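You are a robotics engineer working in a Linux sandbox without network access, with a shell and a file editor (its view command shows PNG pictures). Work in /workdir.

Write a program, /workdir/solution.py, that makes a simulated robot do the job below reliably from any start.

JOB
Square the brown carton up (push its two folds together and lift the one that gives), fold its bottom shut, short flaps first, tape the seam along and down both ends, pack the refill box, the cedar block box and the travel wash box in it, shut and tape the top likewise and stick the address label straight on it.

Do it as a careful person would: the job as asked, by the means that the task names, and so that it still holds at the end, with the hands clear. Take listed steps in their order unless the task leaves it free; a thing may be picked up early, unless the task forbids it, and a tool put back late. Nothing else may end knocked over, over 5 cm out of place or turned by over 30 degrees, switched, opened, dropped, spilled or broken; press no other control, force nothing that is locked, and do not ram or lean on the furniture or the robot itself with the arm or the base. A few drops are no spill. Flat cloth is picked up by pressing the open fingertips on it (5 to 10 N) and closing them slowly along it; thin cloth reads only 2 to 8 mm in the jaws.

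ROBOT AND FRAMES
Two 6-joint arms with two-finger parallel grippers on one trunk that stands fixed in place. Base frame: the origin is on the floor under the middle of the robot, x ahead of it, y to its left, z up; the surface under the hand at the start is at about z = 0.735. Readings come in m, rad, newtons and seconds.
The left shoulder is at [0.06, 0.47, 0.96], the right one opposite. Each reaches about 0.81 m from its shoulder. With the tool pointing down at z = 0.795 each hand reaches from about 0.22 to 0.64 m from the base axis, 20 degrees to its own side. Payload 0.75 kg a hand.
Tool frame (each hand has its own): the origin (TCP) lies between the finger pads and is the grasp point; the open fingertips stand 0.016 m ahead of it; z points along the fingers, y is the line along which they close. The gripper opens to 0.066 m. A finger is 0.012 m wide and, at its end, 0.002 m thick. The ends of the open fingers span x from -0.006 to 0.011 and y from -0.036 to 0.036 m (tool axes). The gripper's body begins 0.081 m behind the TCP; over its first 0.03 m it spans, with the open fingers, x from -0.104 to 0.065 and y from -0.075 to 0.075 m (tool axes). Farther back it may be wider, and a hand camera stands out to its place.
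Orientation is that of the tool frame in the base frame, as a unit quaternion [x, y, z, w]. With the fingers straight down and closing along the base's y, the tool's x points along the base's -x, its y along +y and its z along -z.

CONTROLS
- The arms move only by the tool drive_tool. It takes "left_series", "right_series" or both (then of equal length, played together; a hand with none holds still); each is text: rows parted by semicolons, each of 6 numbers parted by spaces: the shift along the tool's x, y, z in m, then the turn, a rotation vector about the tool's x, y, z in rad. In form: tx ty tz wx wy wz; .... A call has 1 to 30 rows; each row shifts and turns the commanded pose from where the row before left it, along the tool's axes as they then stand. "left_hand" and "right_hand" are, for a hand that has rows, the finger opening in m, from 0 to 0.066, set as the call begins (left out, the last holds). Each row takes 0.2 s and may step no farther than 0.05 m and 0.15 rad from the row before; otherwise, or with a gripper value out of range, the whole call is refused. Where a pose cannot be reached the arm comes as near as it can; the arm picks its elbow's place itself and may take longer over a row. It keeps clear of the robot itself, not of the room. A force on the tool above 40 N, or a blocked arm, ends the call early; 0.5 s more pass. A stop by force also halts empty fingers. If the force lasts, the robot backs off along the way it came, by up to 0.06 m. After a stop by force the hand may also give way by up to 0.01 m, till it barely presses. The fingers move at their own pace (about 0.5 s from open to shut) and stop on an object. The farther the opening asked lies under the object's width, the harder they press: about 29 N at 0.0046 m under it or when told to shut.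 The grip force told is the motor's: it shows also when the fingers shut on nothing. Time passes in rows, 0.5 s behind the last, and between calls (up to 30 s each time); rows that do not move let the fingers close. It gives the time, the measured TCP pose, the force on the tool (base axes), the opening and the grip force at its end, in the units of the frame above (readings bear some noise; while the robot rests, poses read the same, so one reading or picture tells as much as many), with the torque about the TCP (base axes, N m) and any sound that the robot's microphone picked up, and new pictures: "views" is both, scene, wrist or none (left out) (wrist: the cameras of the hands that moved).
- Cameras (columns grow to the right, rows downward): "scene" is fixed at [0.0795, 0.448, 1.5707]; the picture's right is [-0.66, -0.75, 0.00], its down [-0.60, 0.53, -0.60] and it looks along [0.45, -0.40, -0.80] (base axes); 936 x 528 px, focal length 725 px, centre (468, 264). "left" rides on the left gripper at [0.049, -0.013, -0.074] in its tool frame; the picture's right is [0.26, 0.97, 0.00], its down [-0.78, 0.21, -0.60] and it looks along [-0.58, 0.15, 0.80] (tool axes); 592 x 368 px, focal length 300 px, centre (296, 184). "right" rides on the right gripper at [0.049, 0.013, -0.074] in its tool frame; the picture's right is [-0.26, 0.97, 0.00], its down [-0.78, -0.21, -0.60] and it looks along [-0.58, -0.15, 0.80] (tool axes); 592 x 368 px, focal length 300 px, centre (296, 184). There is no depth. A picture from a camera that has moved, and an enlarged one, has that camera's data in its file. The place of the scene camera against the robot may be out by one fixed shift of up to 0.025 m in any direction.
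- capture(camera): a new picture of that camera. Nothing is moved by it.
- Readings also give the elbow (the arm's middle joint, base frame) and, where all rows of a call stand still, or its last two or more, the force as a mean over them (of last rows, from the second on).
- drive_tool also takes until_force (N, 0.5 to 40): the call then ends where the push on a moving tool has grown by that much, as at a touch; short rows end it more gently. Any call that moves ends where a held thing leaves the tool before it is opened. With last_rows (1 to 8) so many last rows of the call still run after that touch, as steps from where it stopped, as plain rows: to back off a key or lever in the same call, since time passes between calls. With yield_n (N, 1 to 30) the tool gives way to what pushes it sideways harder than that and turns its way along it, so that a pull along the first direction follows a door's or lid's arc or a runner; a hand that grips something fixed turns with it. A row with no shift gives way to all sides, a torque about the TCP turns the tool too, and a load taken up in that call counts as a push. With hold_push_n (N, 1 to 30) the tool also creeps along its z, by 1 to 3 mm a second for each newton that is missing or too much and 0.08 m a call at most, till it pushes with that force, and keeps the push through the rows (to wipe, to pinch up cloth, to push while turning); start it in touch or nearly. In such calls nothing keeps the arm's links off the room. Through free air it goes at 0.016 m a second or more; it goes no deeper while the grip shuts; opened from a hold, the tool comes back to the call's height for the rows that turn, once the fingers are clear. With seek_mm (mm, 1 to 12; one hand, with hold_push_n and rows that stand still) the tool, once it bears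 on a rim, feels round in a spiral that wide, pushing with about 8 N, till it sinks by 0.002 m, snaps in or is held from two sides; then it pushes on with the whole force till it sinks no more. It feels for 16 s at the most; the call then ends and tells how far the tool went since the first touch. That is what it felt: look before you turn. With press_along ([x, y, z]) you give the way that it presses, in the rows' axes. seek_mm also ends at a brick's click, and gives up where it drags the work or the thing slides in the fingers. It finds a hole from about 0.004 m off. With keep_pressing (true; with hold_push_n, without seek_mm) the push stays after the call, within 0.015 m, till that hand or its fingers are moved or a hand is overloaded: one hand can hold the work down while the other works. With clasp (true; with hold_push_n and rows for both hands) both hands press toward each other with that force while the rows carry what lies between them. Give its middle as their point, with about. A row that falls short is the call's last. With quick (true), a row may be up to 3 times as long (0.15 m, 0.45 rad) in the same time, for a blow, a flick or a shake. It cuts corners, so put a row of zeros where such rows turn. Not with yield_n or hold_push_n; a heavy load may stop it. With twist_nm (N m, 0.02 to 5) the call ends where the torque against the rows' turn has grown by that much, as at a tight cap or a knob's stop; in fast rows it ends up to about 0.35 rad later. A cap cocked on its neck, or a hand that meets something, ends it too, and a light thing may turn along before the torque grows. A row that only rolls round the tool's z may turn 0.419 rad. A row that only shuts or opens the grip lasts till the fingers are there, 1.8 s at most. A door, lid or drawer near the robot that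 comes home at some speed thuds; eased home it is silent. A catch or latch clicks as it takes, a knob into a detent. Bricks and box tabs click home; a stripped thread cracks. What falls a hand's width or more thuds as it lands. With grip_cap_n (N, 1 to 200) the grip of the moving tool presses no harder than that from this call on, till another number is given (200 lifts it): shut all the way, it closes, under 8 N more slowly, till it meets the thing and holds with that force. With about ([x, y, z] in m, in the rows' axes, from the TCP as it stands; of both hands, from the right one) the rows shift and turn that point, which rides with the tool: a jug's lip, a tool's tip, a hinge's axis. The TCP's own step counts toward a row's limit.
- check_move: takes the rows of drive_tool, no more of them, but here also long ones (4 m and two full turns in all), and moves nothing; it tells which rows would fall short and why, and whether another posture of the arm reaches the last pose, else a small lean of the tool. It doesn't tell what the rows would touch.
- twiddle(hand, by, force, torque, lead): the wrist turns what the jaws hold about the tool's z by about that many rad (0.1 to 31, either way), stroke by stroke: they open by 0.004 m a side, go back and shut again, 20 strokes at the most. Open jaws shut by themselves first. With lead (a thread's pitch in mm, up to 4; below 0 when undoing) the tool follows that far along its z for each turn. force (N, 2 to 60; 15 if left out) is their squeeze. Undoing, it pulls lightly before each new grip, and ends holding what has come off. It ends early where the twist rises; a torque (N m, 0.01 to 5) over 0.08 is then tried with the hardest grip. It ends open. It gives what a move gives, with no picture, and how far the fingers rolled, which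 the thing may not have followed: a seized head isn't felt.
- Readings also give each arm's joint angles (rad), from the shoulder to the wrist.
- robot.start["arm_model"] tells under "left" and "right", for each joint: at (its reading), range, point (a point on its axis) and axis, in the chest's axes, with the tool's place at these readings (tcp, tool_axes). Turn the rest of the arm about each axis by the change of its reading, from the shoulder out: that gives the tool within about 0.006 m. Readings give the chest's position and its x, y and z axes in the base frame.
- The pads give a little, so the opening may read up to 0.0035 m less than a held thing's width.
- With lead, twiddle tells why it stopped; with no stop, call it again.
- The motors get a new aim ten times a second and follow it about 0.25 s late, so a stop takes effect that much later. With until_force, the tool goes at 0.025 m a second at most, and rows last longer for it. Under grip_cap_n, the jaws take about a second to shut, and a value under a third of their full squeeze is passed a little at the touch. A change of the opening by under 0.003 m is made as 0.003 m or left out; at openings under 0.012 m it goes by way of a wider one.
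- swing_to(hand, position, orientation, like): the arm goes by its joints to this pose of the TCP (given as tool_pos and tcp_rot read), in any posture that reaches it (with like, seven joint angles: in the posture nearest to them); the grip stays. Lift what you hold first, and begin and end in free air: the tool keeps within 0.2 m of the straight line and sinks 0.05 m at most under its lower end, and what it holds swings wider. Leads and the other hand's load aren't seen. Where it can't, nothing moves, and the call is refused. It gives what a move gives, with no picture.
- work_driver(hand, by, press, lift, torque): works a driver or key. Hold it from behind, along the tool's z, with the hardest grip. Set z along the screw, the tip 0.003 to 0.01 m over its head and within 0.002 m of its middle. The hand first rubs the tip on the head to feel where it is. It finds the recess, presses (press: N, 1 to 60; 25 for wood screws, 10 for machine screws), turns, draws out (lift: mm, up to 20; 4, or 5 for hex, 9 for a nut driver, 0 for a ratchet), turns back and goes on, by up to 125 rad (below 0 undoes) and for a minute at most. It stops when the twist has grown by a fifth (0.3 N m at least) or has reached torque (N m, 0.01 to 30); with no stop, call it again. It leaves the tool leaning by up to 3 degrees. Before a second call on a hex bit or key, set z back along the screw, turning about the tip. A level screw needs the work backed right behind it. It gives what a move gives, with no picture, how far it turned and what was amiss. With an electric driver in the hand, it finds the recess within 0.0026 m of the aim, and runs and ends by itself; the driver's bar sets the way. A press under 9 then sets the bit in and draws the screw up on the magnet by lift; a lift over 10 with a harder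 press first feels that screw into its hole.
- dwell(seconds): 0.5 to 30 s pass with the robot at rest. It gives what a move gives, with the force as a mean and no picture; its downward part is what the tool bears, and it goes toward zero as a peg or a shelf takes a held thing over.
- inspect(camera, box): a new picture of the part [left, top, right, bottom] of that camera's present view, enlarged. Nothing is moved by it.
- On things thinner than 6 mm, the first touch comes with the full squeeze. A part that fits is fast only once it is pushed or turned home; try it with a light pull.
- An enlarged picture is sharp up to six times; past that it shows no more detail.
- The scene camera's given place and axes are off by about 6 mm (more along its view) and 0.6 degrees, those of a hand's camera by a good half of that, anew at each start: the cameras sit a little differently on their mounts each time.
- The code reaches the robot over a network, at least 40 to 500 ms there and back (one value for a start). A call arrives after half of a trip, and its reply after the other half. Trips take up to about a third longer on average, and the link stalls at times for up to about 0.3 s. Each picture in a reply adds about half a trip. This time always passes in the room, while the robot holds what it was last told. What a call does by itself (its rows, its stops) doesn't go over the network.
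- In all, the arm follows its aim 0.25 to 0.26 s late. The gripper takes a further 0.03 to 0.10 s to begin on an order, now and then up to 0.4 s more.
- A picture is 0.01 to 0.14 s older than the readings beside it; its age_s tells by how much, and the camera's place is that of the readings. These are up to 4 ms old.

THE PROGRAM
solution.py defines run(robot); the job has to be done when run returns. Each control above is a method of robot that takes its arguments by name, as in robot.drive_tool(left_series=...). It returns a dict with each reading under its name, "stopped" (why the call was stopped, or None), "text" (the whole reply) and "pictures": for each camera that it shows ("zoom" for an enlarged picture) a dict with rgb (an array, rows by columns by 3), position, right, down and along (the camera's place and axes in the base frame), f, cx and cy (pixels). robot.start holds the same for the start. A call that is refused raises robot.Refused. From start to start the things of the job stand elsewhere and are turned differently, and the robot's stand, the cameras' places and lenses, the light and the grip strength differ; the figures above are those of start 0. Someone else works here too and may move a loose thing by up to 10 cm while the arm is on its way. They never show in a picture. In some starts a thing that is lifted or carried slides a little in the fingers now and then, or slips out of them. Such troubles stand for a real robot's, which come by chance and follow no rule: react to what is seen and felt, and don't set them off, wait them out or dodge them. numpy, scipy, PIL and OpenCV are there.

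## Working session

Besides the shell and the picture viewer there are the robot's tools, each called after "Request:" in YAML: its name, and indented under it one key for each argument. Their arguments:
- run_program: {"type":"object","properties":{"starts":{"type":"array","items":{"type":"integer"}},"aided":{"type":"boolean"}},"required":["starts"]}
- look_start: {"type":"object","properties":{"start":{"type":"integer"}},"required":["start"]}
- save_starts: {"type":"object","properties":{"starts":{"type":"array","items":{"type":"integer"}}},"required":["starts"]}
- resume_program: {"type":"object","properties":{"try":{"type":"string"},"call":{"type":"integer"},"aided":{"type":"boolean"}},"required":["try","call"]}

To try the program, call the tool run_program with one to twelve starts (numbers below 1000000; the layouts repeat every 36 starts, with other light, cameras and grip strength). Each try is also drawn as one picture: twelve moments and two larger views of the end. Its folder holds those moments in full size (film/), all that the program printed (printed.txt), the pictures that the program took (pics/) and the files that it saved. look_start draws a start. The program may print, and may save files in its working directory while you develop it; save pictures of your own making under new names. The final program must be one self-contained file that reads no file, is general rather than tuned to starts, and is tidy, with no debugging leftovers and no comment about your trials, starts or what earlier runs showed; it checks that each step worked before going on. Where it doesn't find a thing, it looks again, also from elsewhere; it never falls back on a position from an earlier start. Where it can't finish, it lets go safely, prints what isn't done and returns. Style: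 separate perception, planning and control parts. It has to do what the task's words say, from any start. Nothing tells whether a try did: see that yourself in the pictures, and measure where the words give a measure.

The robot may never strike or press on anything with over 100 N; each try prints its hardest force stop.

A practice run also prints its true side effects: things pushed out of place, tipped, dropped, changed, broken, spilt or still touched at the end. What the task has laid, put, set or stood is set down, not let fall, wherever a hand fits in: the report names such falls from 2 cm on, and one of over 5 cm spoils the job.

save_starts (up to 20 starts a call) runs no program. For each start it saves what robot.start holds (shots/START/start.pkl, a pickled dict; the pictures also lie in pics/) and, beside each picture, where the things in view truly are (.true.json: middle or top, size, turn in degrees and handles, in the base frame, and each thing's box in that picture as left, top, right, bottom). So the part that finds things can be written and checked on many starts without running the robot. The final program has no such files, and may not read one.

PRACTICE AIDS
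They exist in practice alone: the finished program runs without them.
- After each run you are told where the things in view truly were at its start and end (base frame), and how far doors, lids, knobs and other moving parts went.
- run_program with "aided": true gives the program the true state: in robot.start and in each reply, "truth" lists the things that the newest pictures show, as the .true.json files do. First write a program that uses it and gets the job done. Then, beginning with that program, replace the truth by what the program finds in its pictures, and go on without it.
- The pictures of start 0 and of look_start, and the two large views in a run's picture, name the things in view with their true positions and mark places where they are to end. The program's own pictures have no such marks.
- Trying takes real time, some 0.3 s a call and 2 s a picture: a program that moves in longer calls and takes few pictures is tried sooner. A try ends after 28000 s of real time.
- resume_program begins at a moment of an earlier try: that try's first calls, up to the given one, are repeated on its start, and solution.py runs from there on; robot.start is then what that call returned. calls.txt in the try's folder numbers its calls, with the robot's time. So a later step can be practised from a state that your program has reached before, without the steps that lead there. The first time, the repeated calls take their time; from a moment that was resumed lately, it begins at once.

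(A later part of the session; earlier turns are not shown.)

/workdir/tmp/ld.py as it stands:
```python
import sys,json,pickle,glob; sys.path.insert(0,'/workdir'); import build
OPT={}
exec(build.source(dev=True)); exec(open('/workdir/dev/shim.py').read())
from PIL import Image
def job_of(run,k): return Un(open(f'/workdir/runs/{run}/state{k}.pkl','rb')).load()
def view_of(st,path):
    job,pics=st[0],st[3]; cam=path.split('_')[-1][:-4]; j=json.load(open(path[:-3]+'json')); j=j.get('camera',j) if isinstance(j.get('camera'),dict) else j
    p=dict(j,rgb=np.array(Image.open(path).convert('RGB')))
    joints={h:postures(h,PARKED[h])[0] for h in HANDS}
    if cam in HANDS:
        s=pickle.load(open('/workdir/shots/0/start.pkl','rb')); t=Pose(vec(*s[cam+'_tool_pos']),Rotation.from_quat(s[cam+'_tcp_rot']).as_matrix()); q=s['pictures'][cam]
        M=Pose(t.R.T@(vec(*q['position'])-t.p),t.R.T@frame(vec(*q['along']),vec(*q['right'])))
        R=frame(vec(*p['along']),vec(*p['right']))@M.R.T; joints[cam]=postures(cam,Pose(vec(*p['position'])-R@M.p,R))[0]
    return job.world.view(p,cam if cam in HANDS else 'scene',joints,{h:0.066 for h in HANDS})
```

```bash
cd /workdir && sed -n 1,32p src/e_poses.py && sed -n 55,62p src/e_poses.py && sed -n 76,103p src/e_poses.py && sed -n 146,162p src/e_poses.py && sed -n 1,300p src/f_control.py
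```

```text
# ----------------------------------------------------------------------------
# Planning: hand poses for each piece of work
# ----------------------------------------------------------------------------
DOWN = frame(-Z, -X)
PARKED = {"left": Pose(vec(0.27, 0.6, 1.08), DOWN), "right": Pose(vec(0.26, -0.55, 1.1), DOWN)}
# Where the standing carton is worked on (x, y, yaw): both arms reach all of its seam there.
WORK_SPOT = {"bottom up": vec(0.345, -0.035, np.radians(-34.5)), "upright": vec(0.355, 0, np.radians(-33))}
LEFT_FOLD, RIGHT_FOLD = -0.11, 0.26
ROLLER_IN_HAND = GUN_IN_HAND.p + GUN_IN_HAND.R @ GUN_ROLLER
GUN_BALLS = [np.r_[GUN_IN_HAND.p + GUN_IN_HAND.R @ vec(x, y, 0), radius] for x, y, radius in (
    (0.035, 0.01, 0.062), (0.1, -0.02, 0.042), (0.135, -0.045, 0.036), (-0.125, -0.017, 0.03))]
GUN_HANDLE = 0.023

# How the gun is held by the end of its handle, so that it can hang: the tool's lean, and which way it faces.
Hang = namedtuple("Hang", "lean side")
HANG_POINT, HANG_LENGTH = vec(-0.122, -0.017, 0), 0.2755
HANGING_BALLS = (0.06, 0.05), (0.15, 0.08), (0.235, 0.055)

# How a box is held: the tool's lean along it and across it, how far the tips are behind its middle, and its rise.
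Grasp = namedtuple("Grasp", "lean roll offset rise", defaults=(0,))
MOVING_GRASPS = sorted((Grasp(lean, roll, 0) for lean in range(-35, 56, 5) for roll in range(-20, 21, 5)),
                       key=lambda grasp: abs(grasp.lean - 15) + 2.5 * abs(grasp.roll))
# How a box goes in: its grasp, the place of the gripper's rail along the carton, and the boxes that it rests on.
Packing = namedtuple("Packing", "grasp rail upon")
PACKING = {"refill box": Packing(Grasp(-5, 0, -0.025), -0.022, ()),
           "travel wash box": Packing(Grasp(22, 0, 0.008), 0.012, ()),
           "cedar block box": Packing(Grasp(15, 0, 0), -0.028, ("refill box", "travel wash box"))}
# How the label is taken: the tool's pitch, which of its sides is up, and the wrist's posture.
LabelHold = namedtuple("LabelHold", "pitch side flipped")
LABEL_DEPTH, LABEL_LIFT, LABEL_ACROSS = 0.019, 0.1, -0.033


def gun_grasp(place, lean=35):
    """The tool's pose on the handle of the lying gun."""
    forward = place.R[:, 0]
    pointing = swing(-Z, forward, lean)
    return Pose(place.p + place.R @ vec(-0.058, -0.017, GUN_HEIGHT) + 0.008 * pointing, frame(pointing, forward))


def hang_grasp(gun, hold, raised=0):
class Site:
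    """The carton's axes on the table, and hand poses that are given in them."""

    def __init__(self, state, stance="lying"):
        self.state, self.stance = vec(*state[:3]), stance
        self.centre, self.along = vec(state[0], state[1], TABLE), heading(state[2])
        self.across = np.cross(Z, self.along)
        self.short_hinge = carton_middle(stance) + SHORT_HINGE
        self.long_hinge = carton_middle(stance) + LONG_HINGE
        self.top = self.long_hinge + CARD

    def at(self, along, across, height):
        return self.centre + along * self.along + across * self.across + height * Z

    def local(self, point):
        return (point - self.centre) @ np.column_stack([self.along, self.across, Z])

    def area(self, along, across):
        return np.array([self.at(a, b, 0) for a in along for b in across])

    def solid(self):
        """The standing carton, with its long flaps half shut, as an obstacle."""
        half = vec(HALF_LENGTH + CARD, HALF_WIDTH + CARD, self.top + 0.05)
        return Obstacle(Pose(self.centre, spin(2, self.state[2])), -half, half)

    def toward(self, other, share):
        return Site(self.state + share * (other.state - self.state), self.stance)

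        return tips_at(tips, chisel(self.across, 12, self.along, 5))

    def astride_seam(self, along, across, height, lean=35):
        """The left hand from the near end, one finger on each long flap."""
        return tips_at(self.at(along, across, self.top + height), frame(swing(-Z, self.along, lean), self.along))

    def side_hold(self, along, across, height):
        """The left hand from behind the carton, out of the tape gun's way."""
        return tips_at(self.at(along, across, self.top + height), frame(swing(-Z, -self.across, 45), Z))

    def roller(self, gun, along, height, lean, roll=0):
        """The hand that holds the gun, with the roller over the seam; the handle leans back by `lean`."""
        forward, back = swing(-Z, -self.along, lean), swing(self.along, -Z, lean)
        orientation = turn(np.radians(roll) * back) @ frame(np.cross(forward, back), forward) @ gun.R.T
        return Pose(self.at(along, 0, self.top + height) - orientation @ (gun.p + gun.R @ GUN_ROLLER), orientation)

    def clasp(self, hand, height, turned, gap=0.0):
# ----------------------------------------------------------------------------
# Control: soft arms that follow paths and press with a wanted force
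# ----------------------------------------------------------------------------
JOINT_STIFFNESS = vec(78, 400, 160, 80, 110, 20)
JOINT_LAG = vec(4.5, 12.5, 8, 2.8, 2.2, 4.5) * 1e-3
Payload = namedtuple("Payload", "weight centre contact")
NO_PAYLOAD = Payload(0, ZERO, ZERO)
GUN_PAYLOAD = Payload(5, GUN_IN_HAND.p + 0.01 * GUN_IN_HAND.R[:, 0], ROLLER_IN_HAND)
HANGING_PAYLOAD = Payload(5, ZERO, ZERO)


def between(first, second, share):
    return Pose(first.p + share * (second.p - first.p),
                first.R @ turn(share * turn_between(first.R, second.R)))


def step_count(first, second, shift, angle):
    return max(1, int(np.ceil(max(np.linalg.norm(second.p - first.p) / shift,
                                  np.linalg.norm(turn_between(first.R, second.R)) / angle) - 1e-6)))


class Arm:
    """What one arm was told and what it reads. Poses and `joints` are true ones, not the motors'."""

    def __init__(self, hand, world, reading):
        self.hand, self.world = hand, world
        self.read(reading)
        self.goal, self.trim = self.motors, np.zeros(6)
        self.carry(None)
        self.stopped()

    def carry(self, name, balls=(), payload=NO_PAYLOAD):
        """Takes up what the hand holds, and the balls that cover it."""
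        self.cargo, self.held, self.payload = name, balls, payload
        self.width, self.origin = self.opening, self.aim
        self.world.known.discard(name)

    def read(self, reading):
        hand = self.hand
        pose = Pose(vec(*reading[hand + "_tool_pos"]),
                    Rotation.from_quat(reading[hand + "_tcp_rot"]).as_matrix())
        self.motors = nearest_posture(hand, pose, np.delete(reading[hand + "_joint angles"], 2))
        self.opening = reading[hand + "_grip_width"]
        self.squeeze = reading[hand + "_grasp_force"]
        self.felt = vec(*reading[hand + "_wrist_force"])

    @property
    def joints(self):
        return self.world.true_joints(self.hand, self.motors)

    @property
    def aimed_joints(self):
        return self.world.true_joints(self.hand, self.goal)

    @property
    def pose(self):
        return tool_pose(self.hand, self.joints)

    @property
    def aim(self):
        return tool_pose(self.hand, self.aimed_joints)

    @property
    def tips(self):
        return self.pose.p + FINGERTIP * self.pose.R[:, 2]

    @property
    def push(self):
        """The force with which the hand, or what it holds, presses; reckoned from how far the joints give."""
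        lever = self.aim.R @ self.payload.contact
        slopes = jacobian(self.hand, self.goal)
        give = (slopes[:3] + np.cross(slopes[3:].T, lever).T).T / (JOINT_STIFFNESS * JOINT_LAG)[:, None]
        return self.force + np.linalg.lstsq(give, (self.goal - self.motors) / JOINT_LAG, rcond=None)[0]

    def motors_for(self, joints):
        return 2 * joints - self.world.true_joints(self.hand, joints)

    def command_for(self, goal, way, force):
        """The pose to command so that the arm, with its sag and friction, gets to the goal and presses."""
        rotation = tool_pose(self.hand, goal).R
        weight, centre, contact = self.payload
        load = np.r_[force + weight * Z,
                     np.cross(rotation @ contact, force) + np.cross(rotation @ centre, weight * Z)]
        stretch = UPPER_ARM * np.sin(goal[1] + UPPER_ARM_BEND) + FOREARM * np.sin(goal[1] + goal[2])
        sag = vec(0, 0.015 + 0.052 * (stretch - 0.45), 0.008, 0, 0.004, 0)
        joints = goal + JOINT_LAG * way - sag + self.trim + jacobian(self.hand, goal).T @ load / JOINT_STIFFNESS
        return tool_pose(self.hand, np.clip(joints, JOINT_LOW + vec(0.01, 0.01, 0.19, 0.01, 0.01, 0.01),
                                            JOINT_HIGH - 0.01))

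    def plan(self, goals, force):
        """Goal, way of the joints and command for each row, while the force goes to the given one."""
        rows, last, way = [], self.goal, self.way
        for count, goal in enumerate(goals, 1):
            way = np.clip(way + np.clip((goal - last) / 0.002, -1, 1), -1, 1)
            pressing = self.force + (force - self.force) * count / len(goals)
            rows.append((goal, way, self.command_for(goal, way, pressing)))
            last = goal
        return rows

    def stopped(self, on_line=None):
        """Takes up that the robot has set the command back to about where the tool is."""
        self.goal, self.way, self.force, self.in_step = self.motors, np.zeros(6), NO_FORCE, False
        measured = tool_pose(self.hand, self.motors)
        if on_line is None:
            self.command = between(measured, self.command_for(self.motors, self.way, NO_FORCE), 0.5)
        else:
            first, second = on_line
            line = second.p - first.p
            self.command = Pose(first.p + line * ((measured.p - first.p) @ line) / (line @ line + 1e-10), second.R)


class Control:
    def __init__(self, robot, world):
        self.robot, self.world = robot, world
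        self.arms = {hand: Arm(hand, world, robot.start) for hand in HANDS}
        self.planner = Planner(world, self.arms)
        self.sounds = []

    def call(self, tool, **arguments):
        try:
            reply = getattr(self.robot, tool)(**arguments)
        except self.robot.Refused as refusal:
            raise Failed(f"the robot refused a call: {refusal}") from refusal
        if "left_tool_pos" in reply:
            for arm in self.arms.values():
                arm.read(reply)
        for line in re.findall(r"heard: (.*)", reply["text"]):
            self.sounds += line.split(", ")
        return reply

    def view(self, picture, camera):
        return self.world.view(picture, camera, {hand: arm.motors for hand, arm in self.arms.items()},
                               {hand: arm.opening for hand, arm in self.arms.items()})

    def capture(self, camera):
        return self.view(self.call("capture", camera=camera)["pictures"][camera], camera)

    def get_in_step(self, hand):
        """Gives the arm an absolute command, so that the rows after it start from a known pose."""
        arm = self.arms[hand]
        command = arm.command_for(arm.goal, arm.way, NO_FORCE)
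        with contextlib.suppress(Failed):
            self.call("swing_to", hand=hand, position=command.p.tolist(),
                      orientation=Rotation.from_matrix(command.R).as_quat().tolist(),
                      like=np.insert(arm.goal, 2, 0).tolist())
            arm.command, arm.in_step = command, True

    def play(self, goals, grip=None, force=None, **options):
        """Runs the arms through equally many sets of motor angles. Tells whether they got to the end."""
        arms = [self.arms[hand] for hand in goals]
        grip, force = grip or {}, force or {}
        plans = [arm.plan(goals[arm.hand], force.get(arm.hand, arm.force)) for arm in arms]
        rows = [[(arm.goal, arm.way, arm.command) for arm in arms]]
        for row in zip(*plans):
            last = rows[-1]
            count = max(step_count(old[2], new[2], 0.048, 0.145) for old, new in zip(last, row))
            rows += [[(new[0], new[1], between(old[2], new[2], part / count)) for old, new in zip(last, row)]
                     for part in range(1, count + 1)]
        for arm in arms:
            arm.force = force.get(arm.hand, arm.force)
        for start in range(0, len(rows) - 1, 30):
            chunk = rows[start:start + 31]
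            for index, arm in enumerate(arms):
                poses = [row[index][2] for row in chunk]
                options[arm.hand + "_series"] = "; ".join(
                    " ".join(f"{value:.6f}" for value in np.r_[(new.p - old.p) @ old.R, turn_between(old.R, new.R)])
                    for old, new in zip(poses, poses[1:]))
                if arm.hand in grip:
                    options[arm.hand + "_hand"] = grip[arm.hand]
                arm.goal, arm.way, arm.command = chunk[-1][index]
            reply = self.call("drive_tool", views="none", **options)
            dev_motion(arms, reply)
            halt = reply["stopped"] or ""
            short = [arm for arm in arms if f"{arm.hand} hand out of reach" in reply["text"]]
            for index, arm in enumerate(arms):
                if "row's line" in halt:
                    row = int(re.search(r"row (\d+)", halt).group(1))
                    arm.stopped((chunk[row - 1][index][2], chunk[row][index][2]))
                elif halt or arm in short:
                    arm.stopped()
            for arm in arms:
                self.check_hold(arm, "left the tool" in halt)
            if halt or short:
                return False
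        return True

    def check_hold(self, arm, in_doubt):
        """Fails if the fingers have shut on nothing where they held a thing."""
        cargo = arm.cargo
        if not cargo or arm.width < 0.001:
            return
        if in_doubt:
            still = "; ".join(["0 0 0 0 0 0"] * 4)
            self.call("drive_tool", views="none", **{arm.hand + "_series": still, arm.hand + "_hand": 0})
        if arm.opening < max(arm.width - 0.012, 0.4 * arm.width):
            self.world.lose(cargo, arm.tips)
            arm.carry(None)
            raise Failed(f"the {cargo} slipped out of the hand")

    def move_both(self, paths, speed=0.03, turning=0.12, hold=0, **options):
        """Moves the tools along straight lines through their poses; speeds are in m and rad per row."""
        paths = {hand: [self.arms[hand].aim] + ([path] if isinstance(path, Pose) else list(path))
                 for hand, path in paths.items()}
        joints = {hand: [self.arms[hand].aimed_joints] for hand in paths}
        for leg in range(len(next(iter(paths.values()))) - 1):
            count = max(step_count(*path[leg:leg + 2], speed, turning) for path in paths.values())
            for hand, path in paths.items():
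                for part in range(1, count + 1):
                    pose = between(*path[leg:leg + 2], part / count)
                    joints[hand].append(nearest_posture(hand, pose, joints[hand][-1]))
        goals = {hand: [self.arms[hand].motors_for(q) for q in series[1:] + series[-1:] * hold]
                 for hand, series in joints.items()}
        arrived = self.play(goals, **options)
        for hand, path in paths.items():
            if not arrived and np.linalg.norm(self.arms[hand].pose.p - path[-1].p) > 0.03:
                raise Failed(f"the {hand} hand was stopped on its way")
        return arrived

    def move(self, hand, path, grip=None, force=None, **options):
        return self.move_both({hand: path}, grip=None if grip is None else {hand: grip},
                              force=None if force is None else {hand: force}, **options)

    def shift(self, hand, shift, **options):
        return self.move(hand, shifted(self.arms[hand].aim, shift), **options)

    def stay(self, hands, rows, **options):
        """Keeps the aim while the grip or the force changes."""
        return self.play({hand: [self.arms[hand].goal] * rows for hand in hands}, **options)

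    def grip(self, hand, opening, rows=4, most=200):
        """Opens or shuts the fingers, which press with `most` newtons at the most from then on."""
        self.stay([hand], rows, grip={hand: opening}, grip_cap_n=most)

    def settle(self, *hands, tolerance=0.0015):
        """Trims the command until the tools, in free air, are where they are aimed."""
        for _ in range(2):
            arms = [arm for arm in map(self.arms.get, hands) if np.linalg.norm(arm.pose.p - arm.aim.p) > tolerance]
            for arm in arms:
                error = arm.goal - arm.motors
                error[np.abs(error) < 0.002] = 0
                arm.trim = arm.trim + np.clip(error * np.where(error * arm.way > 0, 0.9, 0.6), -0.03, 0.03)
                arm.way = np.where(error, np.sign(error), arm.way)
            if arms:
                self.stay([arm.hand for arm in arms], 1)

    def touch_down(self, hands, most=0.026):
        """Goes on lowering tools in short steps until each stays behind, and then aims at that height."""
        def lag(hand):
            return self.arms[hand].pose.p[2] - self.arms[hand].aim.p[2]

        least = {hand: lag(hand) for hand in hands}
        for _ in range(int(most / 0.002)):
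            dev("  lag", [(lag(hand), self.arms[hand].felt[2]) for hand in hands])
            least = {hand: min(least[hand], lag(hand)) for hand in hands}
            free = [hand for hand in hands if lag(hand) < least[hand] + 0.0035]
            if not free:
                self.move_both({hand: shifted(self.arms[hand].aim, lag(hand) * Z) for hand in hands})
                return
            self.move_both({hand: shifted(self.arms[hand].aim, -0.002 * Z) for hand in free})
        raise Failed("the hand found nothing to touch")

    def lower_onto(self, hand, pose):
        """Lowers a tool to a pose in short steps, but only until what it holds comes to rest on something."""
        arm = self.arms[hand]
        start, least = arm.aim, np.inf
        for share in np.linspace(0, 1, step_count(start, pose, 0.003, 0.05) + 1)[1:]:
            self.move(hand, between(start, pose, share))
            lag = arm.pose.p[2] - arm.aim.p[2]
            least = min(least, lag)
            if lag > least + 0.003:
                self.shift(hand, lag * Z)
                return

    def travel(self, hand, target, grip=None, ignore=(), flipped=False):
        """Goes round everything to a pose or to true joint angles."""
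        arm = self.arms[hand]
        end = postures(hand, target)[flipped] if isinstance(target, Pose) else target
        if joint_margin(end) < 0:
            raise Failed(f"the {hand} arm cannot take the pose it needs")
        for _ in range(3):
            if not arm.in_step:
                self.get_in_step(hand)
            arm.opening = max(arm.opening, grip or 0)
            stops = [arm.aimed_joints] + self.planner.route(hand, arm.aimed_joints, end, ignore)
            line = np.vstack([joint_line(a, b, 0.01)[1:] for a, b in zip(stops, stops[1:])])
            poses, picked = tool_pose(hand, np.vstack([stops[0], line])), [0]
            for index in range(1, len(line)):
                last = picked[-1]
                if (np.linalg.norm(poses.p[index] - poses.p[last]) > 0.033
                        or np.vdot(poses.R[index], poses.R[last]) < 1 + 2 * np.cos(0.115)
                        or np.abs(line[index] - line[last]).max() > 0.13):
                    picked.append(index)
            goals = [arm.motors_for(line[index - 1]) for index in picked[1:] + [len(line)]]
            arm.trim = np.zeros(6)
            arrived = self.play({hand: goals}, None if grip is None else {hand: grip}, {hand: NO_FORCE})
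            if arrived and np.abs(arm.motors - arm.goal).max() < 0.3:
                return
            arm.stopped()
        raise Failed(f"the {hand} arm did not get where it was sent")
```

```bash
cd /workdir && cat dev/shim.py && cat tmp/t_stroke.py && cat tmp/strokes.py && cat tmp/t_lat.py && grep -n "TAPE_SPOTS" -A3 src/c_vision.py | head -60
```

```text
# ---- development only ----
import builtins, pickle, os, sys, time, traceback
np.set_printoptions(precision=4,suppress=True,linewidth=220)
_log=open('log.txt','w') if 'runs' in os.getcwd() else None
def log(*a): builtins.print(*a,file=_log,flush=True)
class Spy:
    def __init__(s,robot,n=0):
        s.robot=robot; s.start=robot.start; s.Refused=robot.Refused; s.n=n; s.truth={}; s.t=0; s.take(robot.start)
    def take(s,r):
        s.t=r.get('time',s.t)
        for t in r.get('truth') or []: s.truth[t['name'].replace('brown carton','c')]=dict(t,at=s.n)
    def __getattr__(s,name):
        if name.startswith('__'): raise AttributeError(name)
        def f(**k):
            r=getattr(s.robot,name)(**k); s.n+=1; s.take(r)
            if r.get('stopped') and 'was asked' not in r['stopped']: log('   STOP',s.n,r['stopped'][:90])
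            for l in r['text'].split('\n'):
                if 'reach' in l or ('heard' in l and set(l.split('heard: ')[1].split(', '))!={'rip'}): log('   !!',s.n,l[:170])
            return r
        return f
ALT=[]; SPY=None; JOB=None; FITS=[]
def fmt(v):
    if isinstance(v,dict): return ' '.join(fmt(x) for x in v.values())
    if isinstance(v,(list,tuple)): return ' '.join(fmt(x) for x in v)
    if isinstance(v,np.ndarray): return '['+' '.join(fmt(x) for x in v)+']'
    if isinstance(v,(float,np.floating)): return '%.1f'%(v*1000) if abs(v)<0.45 else '%.3g'%v
    return str(v)
def cstate():
    o=[]
    for n,t in SPY.truth.items():
        if t['at']!=SPY.n: continue
        if n=='c': o.append(f"C{t['centre']} y{t['yaw']:.0f} t{t['tilt']}")
        elif n.startswith('c ') and 'now' in t and abs(t['now'])>0.5 and n not in('c back wall','c right wall'): o.append(''.join(w[0] for w in n.split()[1:])+f"={t['now']:.0f}")
    return ' '.join(sorted(o))
def dev(*a,truth=False):
    if truth and SPY.truth: SPY.capture(camera='scene')
    log(SPY.n,fmt(list(a)),cstate() if truth else '')
def dev_zoom(point,size):
    if SPY.truth:
        JOB.eyes.zoom(block(np.full(3,size),point)); log(SPY.n,'  zoom')
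def dev_shot(cam):
    if SPY.truth: SPY.capture(camera=cam); log(SPY.n,'  shot',cam)
MOT=[]
def dev_motion(arms,r):
    for a in arms: MOT.append((SPY.n,a.hand,a.goal.copy(),a.way.copy(),a.trim.copy(),a.force.copy(),a.motors.copy(),a.payload.weight,a.felt.copy(),bool(r['stopped'])))
def box_truth(name,site):
    if not SPY.truth: return ''
    SPY.capture(camera='scene'); t=SPY.truth.get(name)
    if t is None or t['at']<SPY.n-1: return 'unseen'
    return [site.local(vec(*t['centre'])),'yaw',int(np.degrees(wrap(np.radians(t['yaw'])-site.state[2],np.pi))),'tilt',t['tilt']]
def gun_truth(site):
    if not SPY.truth or 'gun' not in OPT: return ''
    if 'cams' in OPT: SPY.capture(camera='right')
    if 'zoom' in OPT: JOB.eyes.zoom(block(np.full(3,0.24),site.at(0,0,site.top)))
    else: SPY.capture(camera='scene')
    g=SPY.truth['red tape gun']
    if g['at']<SPY.n-2: return 'unseen'
    t=true_state(JOB.world,'carton'); sh=''
    if t is not None: sh=' c(%.0f %.0f %.0f)'%(*(1000*site.local(vec(*t[:2],0))[:2]),np.degrees(wrap(t[2]-site.state[2],np.pi)))
    u=-site.along; ey=site.across; d=vec(*g['centre'])-vec(*g['handles'][0])
    ga=np.arctan2(d@u,-d[2])+np.arctan2(0.017,0.0935); ro=np.arcsin(d@ey/0.0935)
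    gx=unit((-Z*np.cos(ga)+u*np.sin(ga))*np.cos(ro)+ey*np.sin(ro)); gy=-u*np.cos(ga)-Z*np.sin(ga)
    r=site.local(vec(*g['centre'])+0.1415*gx-0.051*gy)-site.top*Z
    return '| gam %.0f roll %.0f tilt %d roller (%.0f %.0f %.0f)'%(np.degrees(ga),np.degrees(ro),g['tilt'],*(1000*r))+sh+(' T%d'%SPY.truth['c']['tilt'] if SPY.truth['c']['tilt']!=90 else '')+' '+' '.join(x for x in cstate().split() if x[:3] in (('bbf','fbf') if site.stance!='upright' else ('btf','ftf')) and x[-2:]!='90')
def dev_fit(w,name,fit,u,share): FITS.append((name,fit,u,share))
TN={'flat carton':'c','leaflet':'carton leaflet','gun':'red tape gun','label':'address label'}
def true_state(w,name):
    T=SPY.truth; fresh=lambda k: k in T and T[k]['at']==SPY.n
    if name=='carton' and w.carton.stance!='lying':
        for a,b in (('c','c back wall'),('c front top flap','c back top flap'),('c front bottom flap','c back bottom flap'),('c left wall','c right wall')):
            if fresh(a) and fresh(b):
                k='pivot' if 'flap' in a else 'centre'; A,B=vec(*T[a].get(k,T[a]['centre'])),vec(*T[b].get(k,T[b]['centre']))
                return np.r_[(A+B)[:2]/2,np.radians(T['c']['yaw']) if fresh('c') else bearing(B-A) if 'left' in a else w.estimate[name][2]]
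        return None
    k='c' if name=='carton' else TN.get(name,name)
    if fresh(k): return np.r_[T[k]['centre'][:2],np.radians(T[k]['yaw']+90*(name=='label'))]
def dev_seen(w,view,names,found):
    o=[]
    for n in names:
        f=[x for x in FITS if x[0]==n]
        if not f: continue
        t=true_state(w,n) if n in found else None; e=''
        if t is not None: d=w.estimate[n][:3]-t; e='(%.0f %.0f %.0f)'%(d[0]*1000,d[1]*1000,np.degrees(wrap(d[2],np.pi)))
        if n=='carton' and n in found: e+=' '+str(np.degrees(w.estimate[n][3:]).round().astype(int))
        o.append(f"{n[:3]}{'' if n in found else '?'}{'*'*(len(f)-1)} {max(x[3] for x in f):.2f}{e}")
    log(SPY.n,'  see',view.camera[0],' '.join(o) or f'none {list(names)[:1]}')
    if FITS and _log:
        sys.path.insert(0,'/workdir/dev'); im=np.clip(view.rgb,0,255).astype(np.uint8).copy()
        for n,fit,u,share in FITS:
            for part in np.split(fit.corners(u)[0],fit.cuts): cv2.polylines(im,[cv2.convexHull(np.clip(part,-9e3,9e3).astype(np.int32))],True,(0,255,0) if n in found else (255,0,255),1)
        os.makedirs('fits',exist_ok=True); cv2.imwrite(f'fits/{SPY.n:04d}_{view.camera}.jpg',im[...,::-1])
    FITS.clear()
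class Pk(pickle.Pickler):
    def persistent_id(s,o):
        if o is SPY: return 'SPY'
        if isinstance(o,type) and globals().get(o.__name__) is o: return o.__name__
class Un(pickle.Unpickler):
    def persistent_load(s,k): return globals()[k]
STEP=[0]
def save(tag,first):
    if _log: Pk(open(f'state{tag}.pkl','wb')).dump((JOB,SPY.n,SPY.truth,SPY.start['pictures'],first)); open(f'state{tag}.txt','w').write(str(SPY.n))
def dev_trouble(t):
    log('TROUBLE',SPY.n,'step',STEP[0],t,[f.name for f in traceback.extract_tb(sys.exc_info()[2])][1:6]); print('TROUBLE step',STEP[0],'call',SPY.n,t[:80])
def dev_save():
    if SPY.truth:
        SPY.capture(camera='scene')
        log(SPY.n,'  after',cstate(),[(n,t['centre'],t['yaw'],t['tilt']) for n,t in SPY.truth.items() if t['at']==SPY.n and TN.get('gun')*('gun' in JOB.world.sought)==n or n in JOB.world.sought])
    JOB._t=SPY.t; save(f'T{SPY.n}',STEP[0])
def run(robot):
    global SPY,JOB
    SPY=Spy(robot); first=0
    if 'resume' in OPT:
        def miss(e): return sum(np.abs(np.delete(robot.start[h+'_joint angles'],2)-e[1][0].arms[h].motors).sum() for h in HANDS)+abs(robot.start['time']-getattr(e[1][0],'_t',robot.start['time']))
        k,(JOB,SPY.n,tr,pics,*rest)=min(((k,Un(open(f'/workdir/runs/{r}/state{k}.pkl','rb')).load()) for r,k in (x.split(':') for x in OPT['resume'].split(','))),key=miss)
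        first=rest[0] if rest else int(k)+1; SPY.truth=dict(tr,**SPY.truth); SPY.start=dict(SPY.start,pictures=pics)
        again=k[0]=='T'
    else: JOB=Job(SPY); again=False
    steps=JOB.steps()
    if 'test' in globals(): steps=test(JOB,steps)
    if 'tries' in OPT: Job.ATTEMPTS=int(OPT['tries'])
    for k,(name,step) in list(enumerate(steps))[first:min(int(OPT.get('to',99))+1,first+int(OPT.get('n',99)))]:
        t=time.process_time(); STEP[0]=k
        if again and k==first:
            step=(lambda step,once=[1]: lambda: (once and once.pop() and JOB.look_again(),step()))(step)
        try:
            try: trouble=JOB.attempt(step)
            finally: _log and pickle.dump(MOT,open('motion.pkl','wb'))
        except Exception as e:
            log('CRASH',k,name,repr(e),traceback.format_exc()[-900:]); print('CRASH',k,name,repr(e)); return
        if trouble: log('FAILED',k,name,trouble); print('FAILED',k,name,trouble); return
        log(f'=== {k} {name} done: call {SPY.n} t {SPY.t:.0f} cpu {time.process_time()-t:.0f}')
        JOB._t=SPY.t; save(k,k+1)
    print('ALL DONE')
def dev_guess(w,view,gs,final=True):
    if not final:
        ALT.append(gs[0]); return
    if ALT and gs: gs=gs+[g for g in sorted(ALT,key=lambda g:-g.share) if getattr(g.thing,'rest',0)!=getattr(gs[0].thing,'rest',0)][:1]
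    ALT.clear()
    if not gs: log(SPY.n,'  guess none'); FITS.clear(); return
    n=gs[0].thing.name; t=SPY.truth.get(TN.get(n,n))
    log(SPY.n,'  guess',' | '.join('%s %.2f %s'%(getattr(g.thing,'rest',getattr(g.thing,'stance','')),g.share,(g.estimate[n][:6]*vec(1000,1000,57.3,57.3,57.3,1000)).round().astype(int)) for g in gs[:3]),'T',t and (t['centre'],t['yaw'],t['tilt']))
    if _log:
        im=np.clip(view.rgb,0,255).astype(np.uint8).copy(); g=gs[0]; pose=w.camera_pose(view,g.estimate)
        for part in g.thing.parts(g.estimate[n]): cv2.polylines(im,[cv2.convexHull(np.clip(view.project(pose,part)[0],-9e3,9e3).astype(np.int32))],True,(0,255,0),1)
        os.makedirs('fits',exist_ok=True); cv2.imwrite(f'fits/{SPY.n:04d}_guess.jpg',im[...,::-1])
    FITS.clear()
def test(job,steps):
    def stroke():
        job.fetch_gun(); job.hold_long_flaps(); job.run_tape(); job.is_taped()
    return steps[:11]+[('stroke',stroke)]*2
import sys,re,glob,numpy as np
for d in sorted(sum((glob.glob('/workdir/runs/'+a+'*') for a in sys.argv[1:]),[])):
    L=open(d+'/log.txt').read().split('\n'); rows=[];hg='';snaps=[];held=''
    for i,l in enumerate(L):
        m=re.match(r'\d+ held gun (\d) (\[.*?\])',l)
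        if m: hg=m.group(1)+m.group(2)
        m=re.match(r'\d+ held (\[.*?\]) (\[.*?\])',l)
        if m: rows=[];snaps=[];held=m.group(2)
        m=re.match(r'(\d+) +roll (-?\d+) (-?\d+) (-?\d+) \[(.*?)\] P \[(.*?)\] rips (\d+)(.*)',l)
        if m: rows.append([*map(int,m.group(2,3,4)),*map(int,m.group(5).split()),*map(int,m.group(6).split()),int(m.group(7))])
        if 'heard' in l and 'snap' in l: snaps.append(len(rows))
        m=re.match(r'(\d+) tape (\d+) (\d+)',l)
        if m and rows:
            r=np.array(rows); far=r[r[:,2]==39]; top=r[(r[:,2]<=13)&(r[:,2]>=-33)&(r[:,0]>-110)]; near=r[r[:,2]==-68]
            t=[x for x in L[i:i+14] if ' taped ' in x][:2]; t=np.array([list(map(int,x.split()[4:17])) for x in t]).max(0) if t else []
            print(d[-3:],m.group(1).rjust(4),hg.ljust(38),'far',far[-2,0],far[-2,9],'| top z',top[0,5],top[-1,5],'P%.1f'%top[:,8].mean(),top[-1,9]-far[-1,9],'| near',near[0,:2],near[-1,[0,3,4,5]],r[-1,9]-top[-1,9],'snap',[tuple(r[min(k,len(r)-1),:3].tolist()) for k in snaps],''.join('#' if v>60 else '.' for v in t))
def test(job,steps):
    c=job.control; a=job.arms['right']
    def go(site,lat,s,h,lean,roll=1.5,show=True,**o):
        k=len(c.sounds); c.move('right',shifted(site.roller(job.gun_in_hand,s,h,lean,roll),lat*site.across),**{'speed':0.008,'turning':0.06,**o})
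        if show: log(SPY.n,'  %d %d %d'%(1000*s,1000*h,lean),(1000*job.roller_place(site)).round().astype(int),'P',site.local(site.centre+a.push).round(1),'w%.1f'%(1000*a.opening),gun_truth(site),' '.join(c.sounds[k:]).upper())
    def top(site,lat,force=7,roll=1.5,under=0.003):
        log('TOP lat',lat,'force',force,'roll',roll)
        go(site,lat,0.085,0.035,13,roll,False,speed=0.02); c.settle('right'); go(site,lat,0.085,0.013,13,roll,speed=0.005)
        for s in (0.085,0.085,0.06,0.035,0.01):
            go(site,lat,s,np.clip(job.roller_place(site)[2]-under,-0.015,0.025),13,roll,force=-force*Z)
        go(site,lat,0.01,0.03,13,roll,False,force=NO_FORCE); go(site,lat,0.13,0.05,13,roll,speed=0.02)
    def wall(site,lat,aim=0.086):
        log('WALL lat',lat,'aim',aim)
        go(site,lat,0.155,0.045,18,3,False,speed=0.02); go(site,lat,0.15,-0.04,32,1.5,False,speed=0.02); c.settle('right')
        for h in (-0.04,-0.025,-0.01,0.002): go(site,lat,aim,h,39)
        go(site,lat,0.15,0,32,1.5,False); go(site,lat,0.16,0.08,18,speed=0.02)
    def f():
        job.fetch_gun()
        job.approach('left','carton',lambda: job.site().astride_seam(-0.06,0,0.08,25),grip=0.055)
        site=job.site(); c.move('left',site.astride_seam(-0.06,0,0.03,25)); c.settle('left')
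        c.move('left',site.astride_seam(-0.06,0,0.001,25),speed=0.006,force=-20*Z,hold=2); c.sounds.clear()
        for lat in (0,-0.008,-0.014,-0.02,0.008,0.014,0.02,0.026): top(site,lat)
        for force,under in ((0,0.001),(2,0.001),(4,0.001)): top(site,0,force,1.5,under)
        for roll in (-6,9): top(site,0,7,roll)
        for aim in (0.112,0.102): wall(site,0,aim)
        for lat in (0,-0.008,-0.016,0.008,0.016): wall(site,lat)
    return steps[:12]+[('lat',f)]
429:        for spot, (centre, normal) in enumerate(TAPE_SPOTS):
430-            middle, *sides = (redness(centre + across * Y, normal) for across in (0, -0.05, 0.05))
431-            sides = [side for side in sides if side is not None]
432-            if middle is not None and sides:
```

```bash
cd /workdir && python3 tmp/strokes.py 092 2>&1 | tail -50; cat tmp/t_ends.py
```

```text
216  386 2[4.9 0.1 -4.3 1.9 48.1 5.9]           far 78 4 | top z 12 10 P-8.6 11 | near [-131   -7] [ -93 -120   -3  -47] 2 snap [(-93, -43, -48)] #############
216  841 2[-2.1 0.3 -1.5 -1.9 27.8 2.7]         far 78 3 | top z 13 10 P-5.1 10 | near [-139   -7] [ -85 -112   -4  -45] 3 snap [(-85, -43, -68), (-85, -43, -48)] #############
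221  358 2[2.7 -0.8 -1.0 3.6 2.3 -5.7]          far 86 4 | top z 9 4 P-5.6 10 | near [-139  -13] [ -85 -114   -5  -54] 3 snap [(-85, -49, -48)] #############
221  738 2[-3.3 -1.0 -1.6 -0.6 -1.7 -2.7]       far 86 3 | top z 13 9 P-5.6 11 | near [-139   -9] [ -85 -119   -2  -54] 5 snap [(-85, -45, -68), (-85, -45, -56), (-85, -45, -56)] #############
222  351 2[5.9 -0.3 -2.0 -2.2 7.5 -3.1]         far 78 4 | top z 9 4 P-4.2 11 | near [-131  -14] [ -77 -102   -6  -53] 2 snap [(-175, -50, -30)] #############
222  727 2[-4.3 -0.5 -0.4 7.4 -25.7 3.5]        far 70 3 | top z 12 9 P-4.5 1 | near [-139   -8] [ -77 -104   -3  -47] 0 snap [(-30, 9, -15)] ..........###
222  967 2[-0.9 -1.0 -1.5 5.3 -6.4 5.0]         far 70 2 | top z 12 6 P-5.8 1 | near [-131  -11] [ -77 -105   -3  -53] 0 snap [(80, 10, 13), (-30, 8, -15)] ..........###
222 1142 2[-1.3 -0.3 -2.0 1.0 1.8 7.3]          far 78 4 | top z 11 8 P-3.9 11 | near [-131   -9] [ -77 -106   -1  -47] 0 snap [(-77, -45, -56)] .############
222 1285 2[1.6 -0.3 -0.8 2.0 -15.7 -2.7]        far 70 1 | top z 10 5 P-4.9 1 | near [-131  -12] [ -77 -105   -2  -50] 0 snap [(80, 9, 13), (-30, 5, -15)] .############
222 1469 2[0.7 -1.0 -1.3 2.5 -8.8 8.7]          far 70 2 | top z 12 9 P-4.6 4 | near [-131   -9] [ -77 -106   -2  -45] 0 snap [(80, 9, 13), (-30, 7, -15), (-77, -45, -56)] .############
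222 1612 2[0.6 -0.6 -1.6 2.4 -12.3 8.3]         far 70 1 | top z 10 8 P-4.4 1 | near [-123  -10] [ -77 -106   -3  -47] 0 snap [(80, 9, 13), (-30, 7, -15)] .############
222 1749 2[-1.6 -0.2 -2.7 4.4 26.4 -1.3]        far 78 3 | top z 12 8 P-5.2 5 | near [-131  -10] [ -85 -111   -3  -47] 0 snap [(-115, 5, -33)] .############
222 1971 2[3.1 -0.4 -1.8 -3.0 -7.1 4.7]         far 62 2 | top z 9 7 P-5.3 5 | near [-131  -11] [ -77 -107   -1  -46] 0 snap [(20, 6, 5), (-77, -47, -48)] .############
222 2113 2[1.8 -0.5 0.3 2.5 -19.8 -6.7]         far 70 4 | top z 9 5 P-4.4 1 | near [-131  -13] [ -77 -107   -4  -50] 0 snap [(-30, 5, -15)] .############
222 2261 2[1.8 -0.5 -0.1 3.4 -27.7 -6.4]        far 70 1 | top z 9 6 P-7.3 0 | near [-131  -12] [ -77 -106   -2  -47] 0 snap [(20, 5, 5)] .############
222 2449 2[2.6 -0.3 -1.0 2.8 -15.6 -8.4]        far 70 1 | top z 9 5 P-6.1 1 | near [-123  -13] [ -77 -106   -1  -49] 0 snap [(80, 8, 13), (-30, 5, -15)] .############
222 2590 2[0.7 -0.7 -1.3 -1.6 -0.2 -7.2]        far 70 1 | top z 12 6 P-5.0 5 | near [-139  -11] [ -85 -111   -3  -48] 0 snap [(80, 11, 13), (-30, 7, -15), (-85, -47, -48)] .###########.
222 2733 2[-0.6 -0.6 -0.6 4.6 -22.3 0.2]        far 70 1 | top z 10 7 P-5.7 1 | near [-131  -11] [ -77 -107   -3  -56] 0 snap [(80, 9, 13), (-30, 7, -15)] .############
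225  365 2[2.5 -0.6 -2.5 -0.2 26.8 -28.8]       far 78 4 | top z 13 7 P-6.6 10 | near [-131  -11] [-101 -126   -4  -49] 3 snap [(-101, -47, -48)] #############
225  736 2[1.7 -0.1 -3.9 0.6 41.9 -11.1]        far 86 4 | top z 10 7 P-3.9 11 | near [-139  -11] [ -93 -122   -4  -50] 5 snap [(-93, -47, -56), (-93, -47, -56)] #############
227  404 2[5.5 -0.3 -5.6 -7.9 98.0 -23.3]       far 78 3 | top z 23 8 P-5.9 0 | near [-139   -7] [ -85 -121    4  -49] 3 snap [(-5, 15, -5), (-85, -43, -48)] 
227  589 2[1.4 -1.0 0.4 -2.2 -0.7 -13.3]        far 78 4 | top z 10 7 P-6.3 10 | near [-131  -11] [ -93 -122   -2  -50] 2 snap [(-93, -47, -48)] #############
227  960 2[-2.7 -0.2 -1.9 4.1 8.0 3.0]          far 86 3 | top z 12 12 P-5.5 11 | near [-139   -6] [ -93 -122   -3  -42] 5 snap [(-93, -42, -56), (-93, -42, -56)] #############
228  383 2[-3.1 -1.2 -1.9 2.7 23.0 -0.1]        far 86 4 | top z 13 12 P-2.2 6 | near [-131   -6] [-101 -125   -6  -41] 4 snap [(-99, 9, -33), (-101, -42, -48)] ###...#######
228  522 2[-2.0 -1.8 -3.5 6.3 28.9 -23.7]       far 78 4 | top z 14 9 P-6.2 11 | near [-131   -9] [-101 -128   -1  -47] 3 snap [(-101, -45, -48)] ######....###
228  656 2[-4.6 -1.3 -2.8 6.8 26.0 9.6]         far 78 3 | top z 13 14 P-8.0 10 | near [-123   -4] [ -93 -126   -1  -45] 2 snap [(-93, -40, -48)] #############
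228 1035 2[-3.9 -1.4 -1.4 6.6 4.0 -18.5]        far 86 4 | top z 12 9 P-6.6 11 | near [-139   -9] [ -93 -126   -2  -46] 3 snap [(-93, -45, -48)] #############
230  386 2[0.2 -0.6 1.0 15.7 -3.6 13.5]         far 78 5 | top z 10 7 P-5.6 11 | near [-131  -10] [ -85 -112   -3  -51] 2 snap [(-175, -46, -30)] #############
230  795 2[-2.3 -0.2 1.0 2.3 -4.2 9.3]          far 78 4 | top z 18 15 P-2.6 10 | near [-131   -2] [ -85 -113    0  -38] 1 snap [(-85, -38, -48)] .############
230  932 2[-1.0 0.0 -0.0 3.0 4.6 5.0]           far 78 3 | top z 12 8 P-4.4 11 | near [-131   -9] [ -85 -113   -3  -46] 4 snap [(-85, -45, -56), (-85, -45, -56)] #############
231  406 2[1.4 -0.9 -0.5 -4.2 27.1 7.9]         far 86 4 | top z 11 8 P-5.9 11 | near [-139  -10] [ -93 -119   -4  -48] 3 snap [(-93, -46, -48)] #############
231  826 2[-2.4 -0.5 -0.5 3.2 25.6 -12.8]       far 78 5 | top z 14 8 P-5.0 9 | near [-139   -9] [ -93 -125   -2  -43] 3 snap [(-93, -45, -48)] #############
232  425 2[1.1 -0.7 -0.2 5.5 -24.5 1.8]         far 78 3 | top z 13 10 P-5.9 11 | near [-131   -8] [-69 -96  -3 -51] 0 snap [(-140, -44, -35)] .############
232  600 2[1.8 -0.3 -1.9 0.4 -10.2 3.6]         far 78 4 | top z 10 9 P-7.4 11 | near [-131   -8] [-69 -97  -1 -46] 2 snap [(-69, -44, -48)] #############
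232 1044 2[3.4 -0.4 -1.4 5.3 6.9 -12.4]         far 70 4 | top z 10 6 P-5.4 11 | near [-131  -12] [ -69 -105   -1  -55] 0 snap [(-69, -48, -48)] .############
232 1190 2[3.8 -0.4 0.0 3.0 -3.8 0.6]           far 70 3 | top z 10 8 P-6.6 10 | near [-131  -10] [ -69 -102    0  -48] 0 snap [(-69, -46, -48)] .############
232 1344 2[1.7 -0.3 0.0 4.1 -23.1 6.0]          far 70 3 | top z 10 9 P-6.6 2 | near [-123   -8] [ -69 -101   -1  -46] 0 snap [(-30, 7, -15)] .############
232 1543 2[2.0 -0.6 -1.6 11.2 -2.1 -8.0]        far 78 4 | top z 11 5 P-5.6 11 | near [-139  -12] [ -85 -113   -3  -53] 3 snap [(-85, -48, -68), (-175, -48, -30)] #############
233  425 2[1.7 -0.1 0.3 -0.7 -8.8 7.8]          far 86 4 | top z 11 8 P-5.5 11 | near [-131  -10] [ -85 -115   -3  -48] 2 snap [(-85, -46, -48)] #############
233  826 2[-1.9 -0.6 -0.1 3.5 -9.9 5.5]         far 78 4 | top z 12 9 P-6.0 11 | near [-131   -9] [ -93 -123   -3  -42] 3 snap [(-93, -45, -48)] #############
236  323 2[1.0 -0.3 -2.5 -3.9 4.1 6.3]          far 78 3 | top z 10 8 P-5.7 11 | near [-131  -10] [ -85 -113   -2  -46] 2 snap [(-85, -46, -48)] #############
236  714 2[3.5 -0.0 -0.5 8.7 -0.1 3.0]          far 70 4 | top z 10 6 P-7.1 10 | near [-131  -11] [ -77 -107   -2  -50] 1 snap [(-77, -47, -48)] #############
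238  349 2[1.3 -0.8 -2.2 3.6 14.9 -2.8]         far 86 4 | top z 12 7 P-5.6 11 | near [-131  -11] [ -93 -120   -3  -49] 3 snap [(-93, -47, -48)] #############
238  759 2[-0.2 0.4 -2.9 -2.1 21.6 -13.0]       far 86 4 | top z 12 5 P-6.8 11 | near [-139  -12] [ -93 -122   -3  -50] 3 snap [(-93, -48, -48)] #############
exec(open('/workdir/tmp/ld.py').read())
import re
def profile(w,view,end):
    o=''
    for z in np.arange(-0.002,-0.085,-0.003):
        def red(a):
            c=w.patch(view,vec(end*(HALF_LENGTH+CARD),a,z),end*X,vec(0.001,0.02)); return None if c is None else np.median(c[:,0]/2-c[:,1])
        m,*s=(red(a) for a in (0,-.05,.05)); s=[x for x in s if x is not None]
        o+=' ' if m is None or not s else '#' if m-np.mean(s)>0.08 else '.'
    return o
for d in sorted(sum((glob.glob('/workdir/runs/'+a+'*') for a in sys.argv[1:]),[])):
    run=d.split('/')[-1]; L=open(d+'/log.txt').read().split('\n')
    fits=sorted(glob.glob(d+'/fits/*_left.jpg')+glob.glob(d+'/fits/*_right.jpg')); 
    for k in (6,11):
        if not os.path.exists(f'{d}/state{k}.pkl'): continue
        st=job_of(run,k); w=st[0].world; SPY=namedtuple('S','n truth')(0,st[2]); i=[j for j,l in enumerate(L) if l.startswith(f'=== {k} ')][0]
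        calls=[int(l.split()[0]) for l in L[:i] if ' taped ' in l][-2:]; o=[]
        for c in calls:
            f=glob.glob('%s/fits/%04d_*.jpg'%(d,c))[0]; cam=f.split('_')[-1][:-4]; ref=cv2.imread(f)[::8,::8].astype(float)
            cands=[p for p in glob.glob(f'{d}/pics/*_{cam}.png') if -5<int(p.split('/')[-1].split('_')[0])-c<200]
            p=min(cands,key=lambda p: np.abs(cv2.imread(p)[::8,::8]-ref).mean())
            v=view_of(st,p); w.see(v,'carton'); o.append(cam[0]+' '+profile(w,v,MIRROR[cam]))
        print(run[-3:],k,[l for l in L[:i] if re.match(r'\d+ tape ',l)][-1][:14].ljust(14),' | '.join(o))
```

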